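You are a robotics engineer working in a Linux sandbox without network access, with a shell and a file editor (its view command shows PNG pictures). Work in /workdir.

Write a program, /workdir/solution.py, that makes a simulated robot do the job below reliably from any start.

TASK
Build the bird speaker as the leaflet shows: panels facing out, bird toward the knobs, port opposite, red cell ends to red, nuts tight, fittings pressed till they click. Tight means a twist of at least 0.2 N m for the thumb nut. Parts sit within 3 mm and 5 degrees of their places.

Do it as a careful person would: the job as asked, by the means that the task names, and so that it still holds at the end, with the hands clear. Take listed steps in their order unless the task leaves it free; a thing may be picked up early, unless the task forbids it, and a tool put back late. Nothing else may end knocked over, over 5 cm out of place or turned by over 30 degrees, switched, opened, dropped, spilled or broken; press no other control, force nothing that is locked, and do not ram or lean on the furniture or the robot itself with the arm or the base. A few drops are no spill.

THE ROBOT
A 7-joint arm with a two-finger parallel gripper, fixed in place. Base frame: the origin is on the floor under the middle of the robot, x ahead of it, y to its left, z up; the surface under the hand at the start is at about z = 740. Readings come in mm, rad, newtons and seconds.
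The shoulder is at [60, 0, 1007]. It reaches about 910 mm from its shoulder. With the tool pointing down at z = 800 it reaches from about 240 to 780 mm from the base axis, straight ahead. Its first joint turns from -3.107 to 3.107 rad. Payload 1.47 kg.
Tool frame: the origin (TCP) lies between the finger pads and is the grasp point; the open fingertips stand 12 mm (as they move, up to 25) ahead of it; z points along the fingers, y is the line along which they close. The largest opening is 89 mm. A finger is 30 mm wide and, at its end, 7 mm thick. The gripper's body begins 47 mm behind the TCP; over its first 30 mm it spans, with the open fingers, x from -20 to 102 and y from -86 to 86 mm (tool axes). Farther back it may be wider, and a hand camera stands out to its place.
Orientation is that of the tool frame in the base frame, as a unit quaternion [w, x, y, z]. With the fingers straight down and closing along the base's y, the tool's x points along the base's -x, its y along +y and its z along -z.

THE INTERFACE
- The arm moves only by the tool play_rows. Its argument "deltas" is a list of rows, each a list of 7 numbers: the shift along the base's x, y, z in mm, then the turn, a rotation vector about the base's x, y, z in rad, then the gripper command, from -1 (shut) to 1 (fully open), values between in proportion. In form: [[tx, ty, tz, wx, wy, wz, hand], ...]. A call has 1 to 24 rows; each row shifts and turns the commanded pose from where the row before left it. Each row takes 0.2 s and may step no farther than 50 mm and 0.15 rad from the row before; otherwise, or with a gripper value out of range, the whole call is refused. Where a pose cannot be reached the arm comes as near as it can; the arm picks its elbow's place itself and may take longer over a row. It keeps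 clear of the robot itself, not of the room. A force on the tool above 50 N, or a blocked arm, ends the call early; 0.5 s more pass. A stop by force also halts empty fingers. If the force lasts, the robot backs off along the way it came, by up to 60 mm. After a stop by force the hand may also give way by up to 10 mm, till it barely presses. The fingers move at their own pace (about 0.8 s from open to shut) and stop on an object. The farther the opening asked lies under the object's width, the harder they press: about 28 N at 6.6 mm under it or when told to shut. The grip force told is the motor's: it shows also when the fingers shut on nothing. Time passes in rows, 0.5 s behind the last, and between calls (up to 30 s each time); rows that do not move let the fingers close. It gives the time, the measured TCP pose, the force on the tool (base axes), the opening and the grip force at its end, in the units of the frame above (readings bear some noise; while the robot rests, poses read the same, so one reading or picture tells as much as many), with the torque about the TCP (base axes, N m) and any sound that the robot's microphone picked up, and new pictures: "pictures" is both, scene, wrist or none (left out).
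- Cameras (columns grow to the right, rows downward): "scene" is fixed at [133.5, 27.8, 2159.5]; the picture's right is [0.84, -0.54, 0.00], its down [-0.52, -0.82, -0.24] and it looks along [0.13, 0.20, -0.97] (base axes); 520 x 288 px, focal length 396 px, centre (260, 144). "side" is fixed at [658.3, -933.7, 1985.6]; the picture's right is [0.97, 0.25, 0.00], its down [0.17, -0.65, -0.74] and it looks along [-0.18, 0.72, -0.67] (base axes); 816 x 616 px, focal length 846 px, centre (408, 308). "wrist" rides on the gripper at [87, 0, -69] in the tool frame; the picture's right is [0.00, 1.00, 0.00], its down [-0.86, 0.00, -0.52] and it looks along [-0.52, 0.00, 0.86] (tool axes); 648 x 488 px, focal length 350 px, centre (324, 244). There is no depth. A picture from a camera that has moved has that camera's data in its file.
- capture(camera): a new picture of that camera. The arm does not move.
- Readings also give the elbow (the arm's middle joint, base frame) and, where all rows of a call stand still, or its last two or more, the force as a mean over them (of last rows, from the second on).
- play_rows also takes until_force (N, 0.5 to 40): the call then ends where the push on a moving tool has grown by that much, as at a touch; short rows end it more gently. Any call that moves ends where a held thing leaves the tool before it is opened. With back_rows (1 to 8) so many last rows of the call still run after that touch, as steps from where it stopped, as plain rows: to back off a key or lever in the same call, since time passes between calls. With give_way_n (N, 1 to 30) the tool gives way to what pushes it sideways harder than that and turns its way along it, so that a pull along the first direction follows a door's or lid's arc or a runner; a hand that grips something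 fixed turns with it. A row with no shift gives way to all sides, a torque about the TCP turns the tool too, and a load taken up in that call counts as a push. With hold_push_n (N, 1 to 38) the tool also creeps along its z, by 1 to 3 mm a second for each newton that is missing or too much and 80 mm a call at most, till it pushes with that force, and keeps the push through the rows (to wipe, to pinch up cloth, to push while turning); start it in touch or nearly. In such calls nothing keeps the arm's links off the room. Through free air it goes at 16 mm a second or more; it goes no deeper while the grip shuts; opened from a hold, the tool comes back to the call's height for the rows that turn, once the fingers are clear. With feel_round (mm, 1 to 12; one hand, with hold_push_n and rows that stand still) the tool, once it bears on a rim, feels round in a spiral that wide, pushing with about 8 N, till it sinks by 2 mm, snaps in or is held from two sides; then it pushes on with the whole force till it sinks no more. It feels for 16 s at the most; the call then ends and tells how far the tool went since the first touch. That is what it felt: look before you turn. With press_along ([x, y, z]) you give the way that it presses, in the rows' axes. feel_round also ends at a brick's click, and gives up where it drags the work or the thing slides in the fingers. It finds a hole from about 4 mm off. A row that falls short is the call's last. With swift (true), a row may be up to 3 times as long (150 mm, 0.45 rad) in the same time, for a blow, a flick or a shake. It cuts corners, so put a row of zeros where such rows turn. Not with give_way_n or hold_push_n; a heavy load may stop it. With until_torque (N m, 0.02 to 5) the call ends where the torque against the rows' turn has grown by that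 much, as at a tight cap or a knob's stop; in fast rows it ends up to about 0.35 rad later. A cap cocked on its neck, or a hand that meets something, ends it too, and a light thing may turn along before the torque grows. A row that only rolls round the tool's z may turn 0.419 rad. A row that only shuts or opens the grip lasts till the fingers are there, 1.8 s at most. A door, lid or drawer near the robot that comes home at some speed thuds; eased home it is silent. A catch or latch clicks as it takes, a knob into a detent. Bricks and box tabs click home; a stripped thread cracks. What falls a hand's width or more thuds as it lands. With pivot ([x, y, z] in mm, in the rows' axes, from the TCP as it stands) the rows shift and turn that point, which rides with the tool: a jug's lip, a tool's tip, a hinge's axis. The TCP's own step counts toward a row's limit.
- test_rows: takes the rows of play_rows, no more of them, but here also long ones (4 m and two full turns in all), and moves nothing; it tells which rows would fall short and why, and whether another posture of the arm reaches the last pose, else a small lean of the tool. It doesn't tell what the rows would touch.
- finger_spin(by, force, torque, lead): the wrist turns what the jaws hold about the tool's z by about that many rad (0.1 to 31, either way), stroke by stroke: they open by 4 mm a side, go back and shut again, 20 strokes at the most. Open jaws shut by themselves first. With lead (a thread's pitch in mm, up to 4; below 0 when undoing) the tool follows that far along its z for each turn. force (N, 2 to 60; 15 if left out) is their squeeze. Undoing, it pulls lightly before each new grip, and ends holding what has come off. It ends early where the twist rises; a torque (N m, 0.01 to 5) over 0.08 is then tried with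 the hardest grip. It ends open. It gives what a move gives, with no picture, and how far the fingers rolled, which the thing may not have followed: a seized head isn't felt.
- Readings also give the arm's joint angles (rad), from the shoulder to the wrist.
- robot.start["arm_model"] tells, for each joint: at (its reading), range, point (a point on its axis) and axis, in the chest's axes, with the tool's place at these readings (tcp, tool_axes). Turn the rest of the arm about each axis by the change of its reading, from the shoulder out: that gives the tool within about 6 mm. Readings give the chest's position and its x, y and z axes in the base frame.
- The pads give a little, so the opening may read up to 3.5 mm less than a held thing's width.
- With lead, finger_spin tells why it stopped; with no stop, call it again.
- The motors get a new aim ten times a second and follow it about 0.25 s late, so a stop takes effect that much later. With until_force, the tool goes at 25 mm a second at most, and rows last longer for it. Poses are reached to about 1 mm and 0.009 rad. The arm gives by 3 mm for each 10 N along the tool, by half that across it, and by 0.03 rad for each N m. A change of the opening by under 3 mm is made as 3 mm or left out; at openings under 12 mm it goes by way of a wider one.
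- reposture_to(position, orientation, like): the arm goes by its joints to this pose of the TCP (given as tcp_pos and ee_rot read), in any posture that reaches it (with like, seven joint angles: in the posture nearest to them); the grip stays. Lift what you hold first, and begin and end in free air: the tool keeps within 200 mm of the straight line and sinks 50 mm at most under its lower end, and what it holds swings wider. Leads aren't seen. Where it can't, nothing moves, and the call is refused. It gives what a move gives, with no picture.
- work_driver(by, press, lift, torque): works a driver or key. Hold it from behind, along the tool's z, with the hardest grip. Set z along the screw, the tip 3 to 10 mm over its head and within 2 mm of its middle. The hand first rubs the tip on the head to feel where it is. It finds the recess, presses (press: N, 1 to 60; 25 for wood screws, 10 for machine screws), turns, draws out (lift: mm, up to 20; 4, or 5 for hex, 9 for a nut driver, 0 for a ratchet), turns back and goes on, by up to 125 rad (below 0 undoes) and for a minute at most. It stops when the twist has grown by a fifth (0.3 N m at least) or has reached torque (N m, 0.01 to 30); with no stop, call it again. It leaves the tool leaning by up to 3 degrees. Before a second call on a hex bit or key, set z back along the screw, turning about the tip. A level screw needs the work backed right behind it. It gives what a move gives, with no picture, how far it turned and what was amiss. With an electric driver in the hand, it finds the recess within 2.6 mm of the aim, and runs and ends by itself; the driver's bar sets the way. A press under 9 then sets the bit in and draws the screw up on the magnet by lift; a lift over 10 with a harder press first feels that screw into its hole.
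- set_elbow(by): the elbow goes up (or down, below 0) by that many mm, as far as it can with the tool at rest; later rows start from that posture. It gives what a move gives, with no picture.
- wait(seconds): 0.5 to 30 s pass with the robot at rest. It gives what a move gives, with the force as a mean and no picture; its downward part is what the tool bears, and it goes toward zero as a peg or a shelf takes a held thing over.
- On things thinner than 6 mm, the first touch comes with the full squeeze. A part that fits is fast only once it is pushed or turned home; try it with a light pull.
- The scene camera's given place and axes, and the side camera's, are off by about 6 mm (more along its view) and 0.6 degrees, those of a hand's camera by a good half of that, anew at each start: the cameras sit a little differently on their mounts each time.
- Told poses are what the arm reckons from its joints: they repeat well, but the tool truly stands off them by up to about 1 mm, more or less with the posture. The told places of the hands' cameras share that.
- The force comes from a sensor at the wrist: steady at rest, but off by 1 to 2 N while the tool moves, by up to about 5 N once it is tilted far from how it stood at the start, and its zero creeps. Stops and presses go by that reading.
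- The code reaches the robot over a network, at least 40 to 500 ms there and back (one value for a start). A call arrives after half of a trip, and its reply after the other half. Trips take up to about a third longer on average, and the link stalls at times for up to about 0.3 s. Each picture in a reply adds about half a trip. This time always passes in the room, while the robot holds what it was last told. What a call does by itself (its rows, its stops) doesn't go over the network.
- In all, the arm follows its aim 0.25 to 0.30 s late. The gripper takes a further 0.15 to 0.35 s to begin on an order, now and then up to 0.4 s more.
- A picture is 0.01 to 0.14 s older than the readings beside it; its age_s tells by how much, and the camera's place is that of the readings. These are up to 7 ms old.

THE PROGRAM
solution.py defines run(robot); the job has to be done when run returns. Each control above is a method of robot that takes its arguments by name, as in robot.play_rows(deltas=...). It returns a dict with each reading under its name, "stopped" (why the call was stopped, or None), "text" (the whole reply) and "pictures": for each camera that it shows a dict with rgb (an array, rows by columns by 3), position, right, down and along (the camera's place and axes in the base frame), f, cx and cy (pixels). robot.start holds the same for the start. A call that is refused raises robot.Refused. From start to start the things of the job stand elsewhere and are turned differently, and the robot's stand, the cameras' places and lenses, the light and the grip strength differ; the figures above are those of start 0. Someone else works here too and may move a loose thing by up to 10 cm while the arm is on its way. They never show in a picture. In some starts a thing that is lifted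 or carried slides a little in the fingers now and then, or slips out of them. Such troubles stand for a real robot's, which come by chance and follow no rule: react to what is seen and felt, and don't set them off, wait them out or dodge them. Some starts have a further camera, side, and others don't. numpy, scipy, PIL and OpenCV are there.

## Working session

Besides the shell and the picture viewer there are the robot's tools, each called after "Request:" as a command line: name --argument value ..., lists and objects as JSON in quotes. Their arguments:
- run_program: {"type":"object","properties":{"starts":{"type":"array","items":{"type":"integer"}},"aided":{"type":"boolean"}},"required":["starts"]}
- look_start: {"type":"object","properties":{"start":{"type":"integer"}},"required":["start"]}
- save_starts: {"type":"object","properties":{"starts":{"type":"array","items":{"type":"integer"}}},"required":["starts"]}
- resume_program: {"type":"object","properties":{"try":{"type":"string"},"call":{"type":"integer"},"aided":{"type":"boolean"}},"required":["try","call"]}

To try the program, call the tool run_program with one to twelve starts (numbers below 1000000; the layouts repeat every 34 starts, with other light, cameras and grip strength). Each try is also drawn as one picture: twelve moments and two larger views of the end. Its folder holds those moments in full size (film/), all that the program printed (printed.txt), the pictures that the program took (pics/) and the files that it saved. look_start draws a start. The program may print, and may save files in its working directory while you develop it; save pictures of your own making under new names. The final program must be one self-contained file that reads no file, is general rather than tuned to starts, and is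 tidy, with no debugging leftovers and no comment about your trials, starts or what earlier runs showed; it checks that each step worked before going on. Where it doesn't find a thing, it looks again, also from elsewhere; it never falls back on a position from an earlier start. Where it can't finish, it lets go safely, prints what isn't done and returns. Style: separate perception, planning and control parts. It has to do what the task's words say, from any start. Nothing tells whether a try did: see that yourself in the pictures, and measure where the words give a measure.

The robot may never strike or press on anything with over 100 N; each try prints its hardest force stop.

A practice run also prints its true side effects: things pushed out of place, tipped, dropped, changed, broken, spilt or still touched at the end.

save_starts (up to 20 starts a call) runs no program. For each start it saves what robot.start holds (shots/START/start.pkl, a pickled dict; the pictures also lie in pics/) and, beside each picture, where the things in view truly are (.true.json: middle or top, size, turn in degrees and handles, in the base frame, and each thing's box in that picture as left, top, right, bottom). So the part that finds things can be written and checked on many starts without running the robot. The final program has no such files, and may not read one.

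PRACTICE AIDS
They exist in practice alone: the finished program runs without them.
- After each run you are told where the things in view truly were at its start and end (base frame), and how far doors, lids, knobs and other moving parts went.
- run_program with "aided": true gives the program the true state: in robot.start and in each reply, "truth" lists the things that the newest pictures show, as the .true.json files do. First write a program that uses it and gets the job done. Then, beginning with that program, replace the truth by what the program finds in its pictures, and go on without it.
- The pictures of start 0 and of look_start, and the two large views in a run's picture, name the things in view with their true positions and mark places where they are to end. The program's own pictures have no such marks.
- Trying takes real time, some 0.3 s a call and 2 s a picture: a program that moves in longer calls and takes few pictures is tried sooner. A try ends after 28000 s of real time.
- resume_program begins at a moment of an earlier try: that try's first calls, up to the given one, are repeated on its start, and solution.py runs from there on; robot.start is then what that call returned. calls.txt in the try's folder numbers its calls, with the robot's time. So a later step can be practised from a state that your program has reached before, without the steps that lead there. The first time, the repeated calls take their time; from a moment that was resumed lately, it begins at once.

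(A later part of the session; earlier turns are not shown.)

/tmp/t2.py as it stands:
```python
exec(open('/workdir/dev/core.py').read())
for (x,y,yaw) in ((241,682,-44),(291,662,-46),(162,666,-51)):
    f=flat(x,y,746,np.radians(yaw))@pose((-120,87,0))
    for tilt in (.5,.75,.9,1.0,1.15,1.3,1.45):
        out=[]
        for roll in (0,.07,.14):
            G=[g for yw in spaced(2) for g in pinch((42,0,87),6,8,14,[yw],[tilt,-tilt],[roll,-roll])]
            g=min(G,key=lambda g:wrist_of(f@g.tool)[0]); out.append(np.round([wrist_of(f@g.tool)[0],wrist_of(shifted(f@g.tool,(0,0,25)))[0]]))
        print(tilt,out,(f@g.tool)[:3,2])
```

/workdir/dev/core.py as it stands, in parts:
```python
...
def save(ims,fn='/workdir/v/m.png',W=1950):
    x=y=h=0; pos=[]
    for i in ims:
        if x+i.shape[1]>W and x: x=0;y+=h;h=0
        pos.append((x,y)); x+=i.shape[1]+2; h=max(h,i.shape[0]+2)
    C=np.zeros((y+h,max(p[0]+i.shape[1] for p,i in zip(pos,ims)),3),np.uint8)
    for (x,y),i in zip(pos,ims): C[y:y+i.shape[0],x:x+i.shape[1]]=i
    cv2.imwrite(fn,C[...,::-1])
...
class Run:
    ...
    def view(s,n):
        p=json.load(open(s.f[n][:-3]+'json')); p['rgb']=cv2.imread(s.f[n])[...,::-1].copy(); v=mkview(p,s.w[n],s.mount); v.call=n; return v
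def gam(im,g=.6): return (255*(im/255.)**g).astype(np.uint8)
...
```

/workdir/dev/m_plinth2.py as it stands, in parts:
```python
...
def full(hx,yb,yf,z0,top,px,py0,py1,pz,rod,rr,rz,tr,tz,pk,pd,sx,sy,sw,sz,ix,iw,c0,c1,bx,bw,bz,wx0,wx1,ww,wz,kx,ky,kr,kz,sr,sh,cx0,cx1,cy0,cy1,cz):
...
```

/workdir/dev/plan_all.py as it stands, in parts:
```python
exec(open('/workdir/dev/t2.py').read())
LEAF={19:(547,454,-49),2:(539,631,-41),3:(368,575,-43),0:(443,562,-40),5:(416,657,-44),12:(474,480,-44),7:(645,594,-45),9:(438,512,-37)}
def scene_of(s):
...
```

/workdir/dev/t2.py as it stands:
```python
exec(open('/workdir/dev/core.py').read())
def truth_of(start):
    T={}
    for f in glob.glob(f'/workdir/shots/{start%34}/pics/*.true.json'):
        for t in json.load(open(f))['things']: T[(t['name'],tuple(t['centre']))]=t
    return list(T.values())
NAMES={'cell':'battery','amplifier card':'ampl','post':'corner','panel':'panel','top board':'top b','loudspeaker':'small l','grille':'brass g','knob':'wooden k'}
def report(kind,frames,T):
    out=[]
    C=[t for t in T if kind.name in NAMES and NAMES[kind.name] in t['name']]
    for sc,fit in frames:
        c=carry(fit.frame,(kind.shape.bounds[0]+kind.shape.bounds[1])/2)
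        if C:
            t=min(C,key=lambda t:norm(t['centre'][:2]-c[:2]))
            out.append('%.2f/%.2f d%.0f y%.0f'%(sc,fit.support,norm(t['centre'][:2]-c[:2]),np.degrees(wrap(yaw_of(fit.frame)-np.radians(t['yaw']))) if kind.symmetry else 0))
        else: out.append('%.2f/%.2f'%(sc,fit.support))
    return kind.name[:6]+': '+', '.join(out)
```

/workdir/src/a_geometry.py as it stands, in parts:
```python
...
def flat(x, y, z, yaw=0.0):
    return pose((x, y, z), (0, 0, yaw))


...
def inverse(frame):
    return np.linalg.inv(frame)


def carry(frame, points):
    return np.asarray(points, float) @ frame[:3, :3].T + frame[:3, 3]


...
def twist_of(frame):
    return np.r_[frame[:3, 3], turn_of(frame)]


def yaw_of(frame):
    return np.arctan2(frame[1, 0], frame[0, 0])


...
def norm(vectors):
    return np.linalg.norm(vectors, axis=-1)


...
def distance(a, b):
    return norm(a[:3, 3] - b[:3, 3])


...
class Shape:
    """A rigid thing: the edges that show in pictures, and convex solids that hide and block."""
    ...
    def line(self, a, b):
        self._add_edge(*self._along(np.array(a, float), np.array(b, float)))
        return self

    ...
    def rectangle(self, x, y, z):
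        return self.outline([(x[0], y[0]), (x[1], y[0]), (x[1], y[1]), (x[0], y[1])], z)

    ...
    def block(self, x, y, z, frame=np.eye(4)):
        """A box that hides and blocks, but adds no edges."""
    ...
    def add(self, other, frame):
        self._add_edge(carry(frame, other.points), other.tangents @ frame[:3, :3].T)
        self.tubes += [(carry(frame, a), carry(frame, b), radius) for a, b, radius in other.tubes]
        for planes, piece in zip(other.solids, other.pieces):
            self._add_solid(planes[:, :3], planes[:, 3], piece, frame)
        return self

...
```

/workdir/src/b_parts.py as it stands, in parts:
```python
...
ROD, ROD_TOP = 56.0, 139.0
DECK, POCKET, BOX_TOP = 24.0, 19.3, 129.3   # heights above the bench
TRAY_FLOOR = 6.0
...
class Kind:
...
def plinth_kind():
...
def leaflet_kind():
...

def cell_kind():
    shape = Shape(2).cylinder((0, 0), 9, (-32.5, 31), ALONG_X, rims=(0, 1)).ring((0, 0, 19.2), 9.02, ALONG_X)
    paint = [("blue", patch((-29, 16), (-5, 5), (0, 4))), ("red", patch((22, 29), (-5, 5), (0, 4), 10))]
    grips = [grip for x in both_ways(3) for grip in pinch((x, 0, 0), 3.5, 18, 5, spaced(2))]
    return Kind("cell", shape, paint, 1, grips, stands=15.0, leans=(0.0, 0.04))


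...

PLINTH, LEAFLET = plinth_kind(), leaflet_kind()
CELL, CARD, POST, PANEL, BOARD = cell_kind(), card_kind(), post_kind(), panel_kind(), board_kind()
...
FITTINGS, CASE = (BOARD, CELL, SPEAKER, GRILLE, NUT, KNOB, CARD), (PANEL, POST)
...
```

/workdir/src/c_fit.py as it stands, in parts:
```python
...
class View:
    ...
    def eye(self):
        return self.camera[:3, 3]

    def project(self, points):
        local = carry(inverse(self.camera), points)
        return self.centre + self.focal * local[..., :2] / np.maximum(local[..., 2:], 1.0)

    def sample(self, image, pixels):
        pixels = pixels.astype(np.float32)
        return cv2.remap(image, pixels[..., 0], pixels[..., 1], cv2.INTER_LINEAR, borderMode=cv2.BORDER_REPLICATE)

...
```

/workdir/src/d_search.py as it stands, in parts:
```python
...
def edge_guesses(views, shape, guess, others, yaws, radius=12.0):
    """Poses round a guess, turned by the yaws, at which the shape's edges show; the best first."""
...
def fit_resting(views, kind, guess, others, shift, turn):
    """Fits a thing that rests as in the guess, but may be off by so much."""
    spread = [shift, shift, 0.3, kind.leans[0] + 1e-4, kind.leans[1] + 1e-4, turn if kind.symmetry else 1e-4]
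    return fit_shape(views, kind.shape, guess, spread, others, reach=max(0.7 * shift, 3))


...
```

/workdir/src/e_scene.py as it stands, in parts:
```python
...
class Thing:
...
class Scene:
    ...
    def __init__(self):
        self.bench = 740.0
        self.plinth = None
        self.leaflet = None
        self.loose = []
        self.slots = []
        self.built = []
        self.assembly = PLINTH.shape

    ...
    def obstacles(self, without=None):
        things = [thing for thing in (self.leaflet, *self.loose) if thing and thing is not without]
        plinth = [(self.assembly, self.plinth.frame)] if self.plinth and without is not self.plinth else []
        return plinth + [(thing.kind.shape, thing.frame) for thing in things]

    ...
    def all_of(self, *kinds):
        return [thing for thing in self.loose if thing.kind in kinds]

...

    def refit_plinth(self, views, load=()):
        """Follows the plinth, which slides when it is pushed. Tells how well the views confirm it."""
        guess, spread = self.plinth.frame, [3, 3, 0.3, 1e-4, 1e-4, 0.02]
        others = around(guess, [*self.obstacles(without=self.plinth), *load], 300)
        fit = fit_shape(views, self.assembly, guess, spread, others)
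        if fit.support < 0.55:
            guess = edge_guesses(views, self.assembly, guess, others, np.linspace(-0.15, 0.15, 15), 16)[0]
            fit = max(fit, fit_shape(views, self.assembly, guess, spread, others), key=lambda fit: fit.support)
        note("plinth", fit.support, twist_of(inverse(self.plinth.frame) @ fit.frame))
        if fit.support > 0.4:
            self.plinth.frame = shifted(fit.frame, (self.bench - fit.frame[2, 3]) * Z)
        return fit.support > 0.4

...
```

View /workdir/v/m.png

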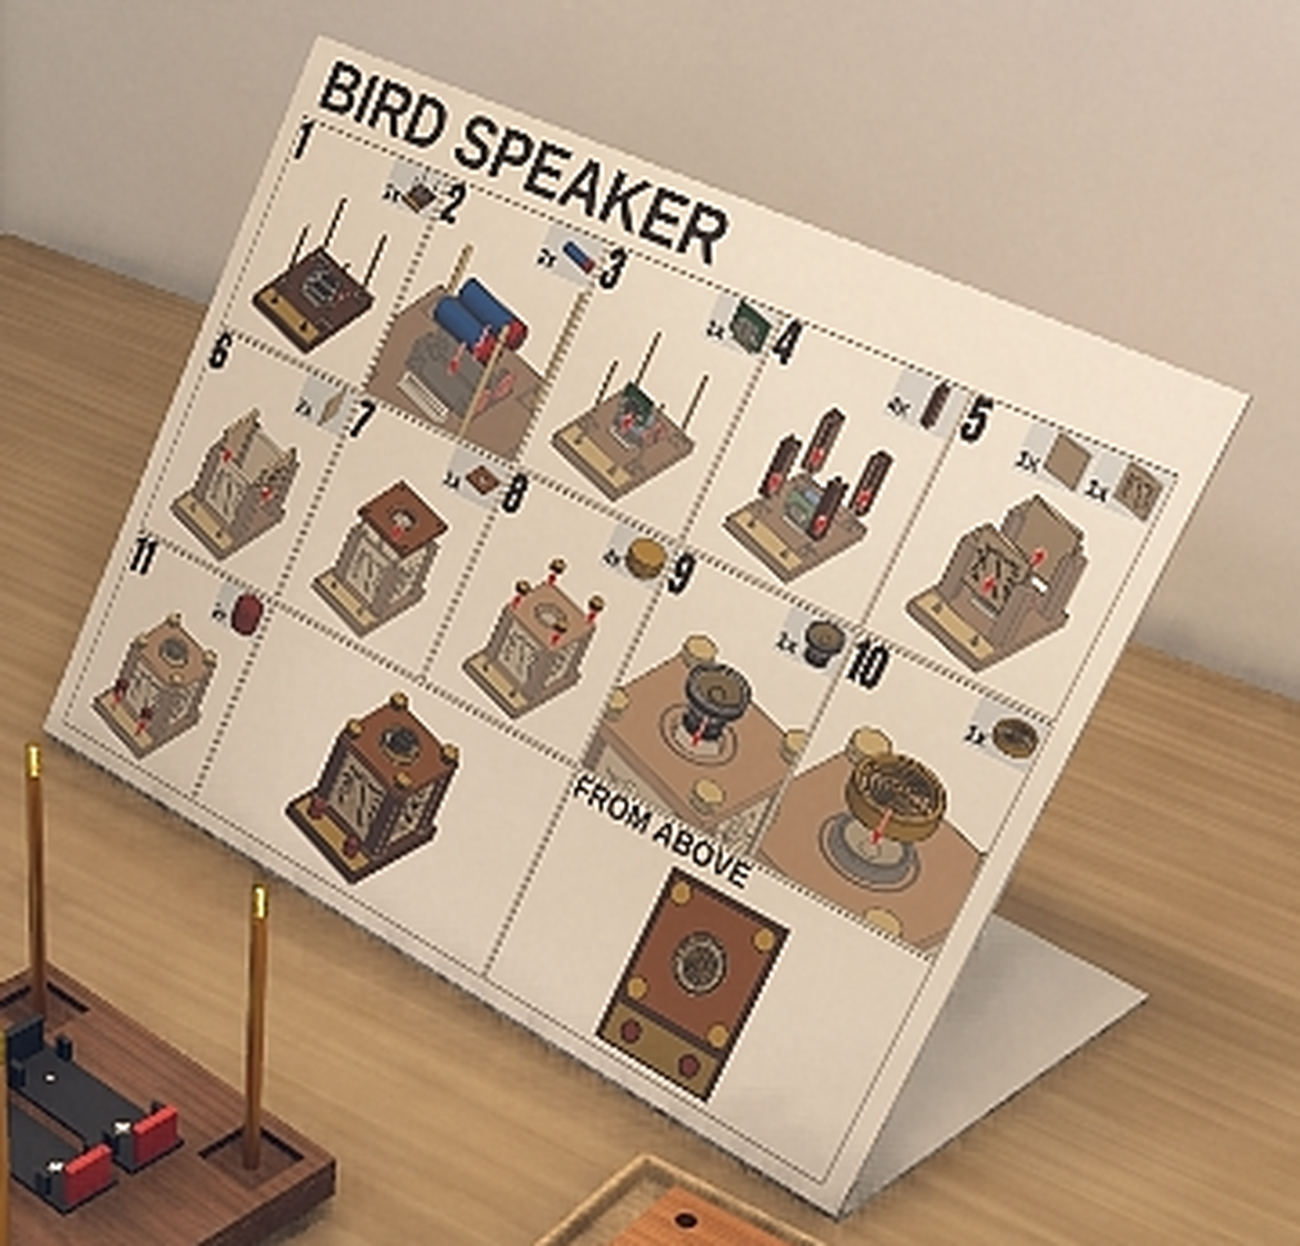

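```bash
cd /workdir && cat > dev/t6.py <<'E'
exec(open('/workdir/dev/t2.py').read())
R=Run('009'); st=R.states[0]; V=[R.view(n) for n in R.w if n<=18]
B=[t for t in st['loose'] if t['kind']=='top board'][0]['frame']; B=flat(*B[:2,3],st['bench'],yaw_of(B)+np.round((np.radians(-52)-yaw_of(B))/(np.pi/2))*np.pi/2)
P=min([t['frame'] for t in st['loose'] if t['kind']=='panel'],key=lambda f:norm(f[:2,3]-(193,550))); P=flat(*P[:2,3],st['bench'],yaw_of(P)+np.round((np.radians(-45)-yaw_of(P))/np.pi)*np.pi)
def rect(v,F,x,y,z,s=2):
    g=np.stack(np.meshgrid(np.arange(*x,1/s),np.arange(y[1],y[0],-1/s),[z]),-1)[:,:,0]
    return v.sample(v.rgb,v.project(carry(F,g)))
def tray(hx,hy,t,h):
    s=Shape(5)
    s.rectangle((-hx,hx),(-hy,hy),h).rectangle((-hx+t,hx-t),(-hy+t,hy-t),h).rectangle((-hx,hx),(-hy,hy),0).rectangle((-hx+t,hx-t),(-hy+t,hy-t),6)
    for a in(-1,1): s.block(sorted((a*hx,a*(hx-t))),(-hy,hy),(0,h)).block((-hx,hx),sorted((a*hy,a*(hy-t))),(0,h))
    return s
ims=[]
for F,vs,x,y in ((B,V[-6:-3],(-110,190),(-215,110)),(P,V[-3:],(-210,90),(-170,155))):
    im=np.mean([rect(v,F,x,y,13.) for v in vs],0).astype(np.uint8)
    for k in range(-200,200,20):
        cv2.line(im,((k-x[0])*2,0),((k-x[0])*2,8),(255,255,255)); cv2.line(im,(0,(y[1]-k)*2),(8,(y[1]-k)*2),(255,255,255))
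        if k%100==0: cv2.putText(im,str(k),((k-x[0])*2-8,22),0,.4,(255,255,255)); cv2.putText(im,str(k),(10,(y[1]-k)*2+4),0,.4,(255,255,255))
    ims.append(im)
save(ims)
E
python3 dev/t6.py
```

```text
(no output)
```

View /workdir/v/m.png

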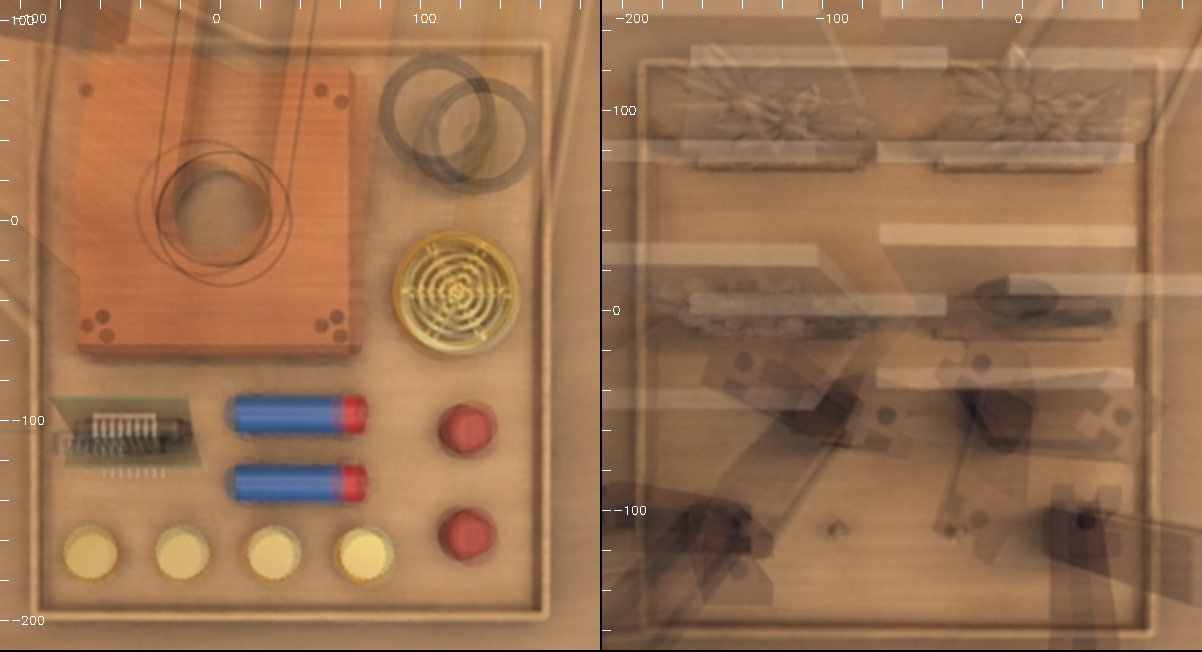

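```bash
cd /workdir && python3 - <<'E'
s=open('src/b_parts.py').read()
s=s.replace('def cell_kind():','''def tray_kind():
    shape = Shape(6).rectangle((-130, 130), (-145, 145), 13).rectangle((-125, 125), (-140, 140), 13)
    for a in (-1, 1):
        shape.block(sorted((a * 125, a * 130)), (-145, 145), (0, 13)).block((-130, 130), sorted((a * 140, a * 145)), (0, 13))
    return Kind("tray", shape, [], symmetry=2, stands=0.0)


def cell_kind():''').replace('PLINTH, LEAFLET = plinth_kind(), leaflet_kind()','PLINTH, LEAFLET, TRAY = plinth_kind(), leaflet_kind(), tray_kind()')
s=s.replace('DECK, POCKET, BOX_TOP = 24.0, 19.3, 129.3','DECK, POCKET, BOX_TOP = 24.0, 19.0, 129.0')
open('src/b_parts.py','w').write(s)
s=open('src/e_scene.py').read()
s=s.replace('''        self.loose = []
''','''        self.trays = []
        self.loose = []
''',1).replace('(self.leaflet, *self.loose)','(self.leaflet, *self.trays, *self.loose)')
s=s.replace('''    def refit_plinth(''','''    def locate_tray(self, views, parts):
        """Looks for the rim round some parts. The first of them lies square in the tray."""
        places = np.array([part.frame[:2, 3] for part in parts])
        guess = flat(*(places.min(axis=0) + places.max(axis=0)) / 2, self.bench, yaw_of(parts[0].frame))
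        yaws = np.add.outer((0, np.pi / 2), np.linspace(-0.08, 0.08, 9)).ravel()
        others = [(part.kind.shape, part.frame) for part in parts]
        fit = fit_resting(views, TRAY, edge_guesses(views, TRAY.shape, guess, others, yaws, 36)[0], others, 2, 0.02)
        note("tray", fit.support, twist_of(inverse(parts[0].frame) @ fit.frame))
        if fit.support > 0.35:
            self.trays = [tray for tray in self.trays if distance(tray.frame, fit.frame) > 200] + [Thing(TRAY, fit.frame)]

    def refit_plinth(''')
open('src/e_scene.py','w').write(s)
E
cat > dev/t7.py <<'E'
exec(open('/workdir/dev/plan_all.py').read().split("if __name__")[0])
def note(*a): print(*a,end=' | ')
for d in sorted(glob.glob('/workdir/runs/008*')):
    R=Run(d.split('/')[-1]); st=R.states[0]; V=[R.view(n) for n in R.w]; S=scene_of(int(d.split('start')[1])%34); t0=time.time()
    S.locate_tray(V[-6:-3],S.all_of(*FITTINGS)); S.locate_tray(V[-3:],sorted(S.all_of(*CASE),key=lambda t:t.face!='port')); print('%.1f'%(time.time()-t0))
E
python3 dev/t7.py
```

```text
tray 0.7161370242571752 [ 36.623 -55.5   -15.067   0.      0.     -0.002] | tray 0.7289171579090213 [-58.312 -15.45   -5.512   0.     -0.     -0.001] | 1.5
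tray 0.7117141328347354 [ 33.514 -54.854 -15.604   0.      0.     -0.01 ] | tray 0.7431610846559336 [-60.444 -15.346  -5.851  -0.     -0.     -0.005] | 1.5
tray 0.6881865321707248 [ 33.869 -57.801 -15.473  -0.      0.     -0.003] | tray 0.724620378814705 [-59.977 -17.442  -5.608  -0.      0.     -0.002] | 1.5
tray 0.6887690823117111 [ 36.09  -55.529 -15.655  -0.      0.      0.01 ] | tray 0.7367544838799861 [-59.754 -16.883  -5.623   0.      0.      0.002] | 1.4
tray 0.6505835974879547 [ 33.771 -55.674 -15.18    0.      0.     -0.006] | tray 0.6272524629270947 [-60.906 -16.326  -5.825  -0.     -0.      0.012] | 1.4
tray 0.674874842355826 [ 33.267 -55.759 -15.31   -0.     -0.     -0.009] | tray 0.6977896153952426 [-61.751 -16.061  -5.528  -0.      0.      0.006] | 1.3
tray 0.6891166168361011 [ 34.871 -56.095 -15.158  -0.      0.     -0.006] | tray 0.7079278085319782 [-59.546 -15.642  -5.472  -0.     -0.      0.001] | 1.4
tray 0.7021629325240392 [ 36.073 -54.463 -15.349  -0.     -0.      0.007] | tray 0.6991028583691579 [-60.044 -15.303  -5.591  -0.      0.      0.001] | 1.1
```

```bash
cd /workdir && grep "panel view" runs/013_start0/log.txt | cut -c1-60; python3 dev/ov.py 013 $(grep "panel view" runs/013_start0/log.txt | cut -d' ' -f1) -s .37 -r
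```

```text
177 panel view [0.709, 0.705, -0.002, 168.616, -0.705, 0.709
178 panel view [0.712, 0.702, -0.035, 199.008, -0.702, 0.711
179 panel view [0.709, 0.706, -0.001, 255.679, -0.706, 0.709
180 panel view [0.707, 0.705, -0.057, 111.737, -0.708, 0.704
```

View /workdir/v/m.png

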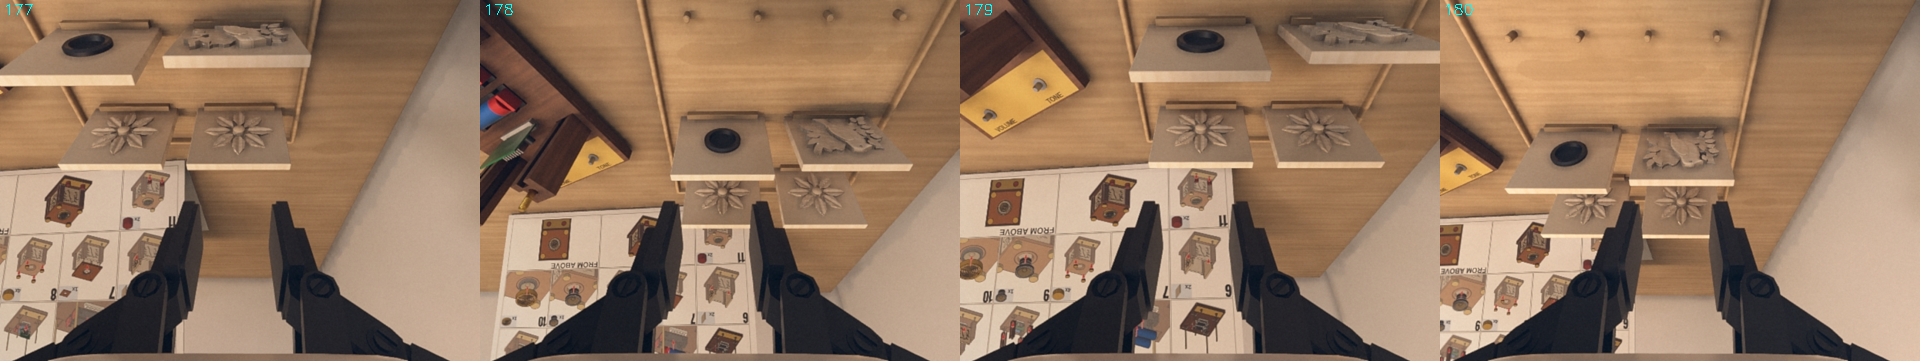

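```bash
cd /workdir && cat > dev/t8.py <<'E'
exec(open('/workdir/dev/t2.py').read())
def face_of(view,frame):
    x,z=np.meshgrid(np.arange(-44,44.1,0.5),np.arange(91,2.9,-0.5))
    return view.sample(view.smooth,view.project(carry(frame,np.dstack([x,np.full(x.shape,-5.5),z]))))
def feats(im):
    L=np.log(im.mean(2)+8); x,z=np.meshgrid(np.arange(-44,44.1,0.5),np.arange(-44,44.1,0.5)); r=np.hypot(x,z); a=np.arctan2(z,x)
    D=cv2.GaussianBlur(L,(0,0),1.5)-cv2.GaussianBlur(L,(0,0),8)
    dark=np.median(L[(r>25)&(r<36)])-np.percentile(L[r<20],30)
    ring=(r>12)&(r<32); en=D[ring].std()
    harm=[np.sqrt(np.mean([abs(np.mean(D[m]*np.exp(1j*k*a[m])))**2 for m in [(r>q)&(r<q+4) for q in range(12,32,4)]])) for k in range(1,17)]
    return dark,en,np.array(harm)/en,D
ims=[]
R=Run('013'); 
for l in open(R.d+'/log.txt'):
    if 'panel view' in l:
        v=R.view(int(l.split()[0])); F=np.eye(4); F[:3]=np.reshape(eval(l[l.index('['):]),(3,4)); im=face_of(v,F); d,e,h,D=feats(im); print('%.2f %.3f'%(d,e),h.round(2)); ims.append(gam(im))
for d in sorted(glob.glob('/workdir/runs/008*'))[::2]:
    R=Run(d.split('/')[-1]); st=R.states[0]; v=R.view(list(R.w)[-2]); print(d[-7:])
    for t in truth_of(int(d.split('start')[1])):
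        if 'panel' in t['name']:
            F=fit_resting([v],PANEL,flat(*t['centre'][:2],st['bench']+6,np.radians(t['yaw']))@flat(0,2,0),[],4,.03).frame
            im=face_of(v,F); dk,e,h,D=feats(im); print(t['name'][:4],'%.2f %.3f'%(dk,e),h[7].round(2),np.delete(h,[7,15]).max().round(2),end=' | '); ims.append(gam(im))
    print()
save([cv2.resize(i,None,fx=.75,fy=.75) for i in ims],W=1620)
E
python3 dev/t8.py
```

```text
0.10 0.091 [0.11 0.1  0.04 0.04 0.05 0.14 0.2  0.36 0.28 0.16 0.06 0.05 0.07 0.12 0.18 0.2 ]
1.15 0.114 [0.32 0.29 0.14 0.13 0.09 0.08 0.06 0.03 0.03 0.03 0.02 0.02 0.01 0.01 0.01 0.01]
0.12 0.087 [0.07 0.1  0.09 0.07 0.04 0.13 0.28 0.21 0.29 0.17 0.09 0.09 0.09 0.1  0.17 0.28]
-0.08 0.086 [0.12 0.09 0.15 0.19 0.17 0.13 0.16 0.16 0.16 0.13 0.14 0.14 0.11 0.07 0.09 0.08]
start19
bird 0.12 0.055 0.11 0.25 | port 0.93 0.094 0.08 0.25 | rose 0.09 0.056 0.47 0.26 | rose 0.13 0.067 0.44 0.19 | 
_start3
bird 0.07 0.052 0.18 0.23 | port 0.89 0.120 0.1 0.32 | rose 0.06 0.047 0.5 0.17 | rose 0.07 0.059 0.23 0.41 | 
start39
bird -0.02 0.053 0.13 0.24 | port 0.98 0.113 0.06 0.25 | rose 0.07 0.069 0.5 0.17 | rose 0.12 0.075 0.45 0.21 | 
_start7
bird -0.00 0.043 0.17 0.22 | port 0.98 0.091 0.07 0.28 | rose 0.07 0.056 0.44 0.19 | rose 0.10 0.061 0.41 0.19 | 
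```

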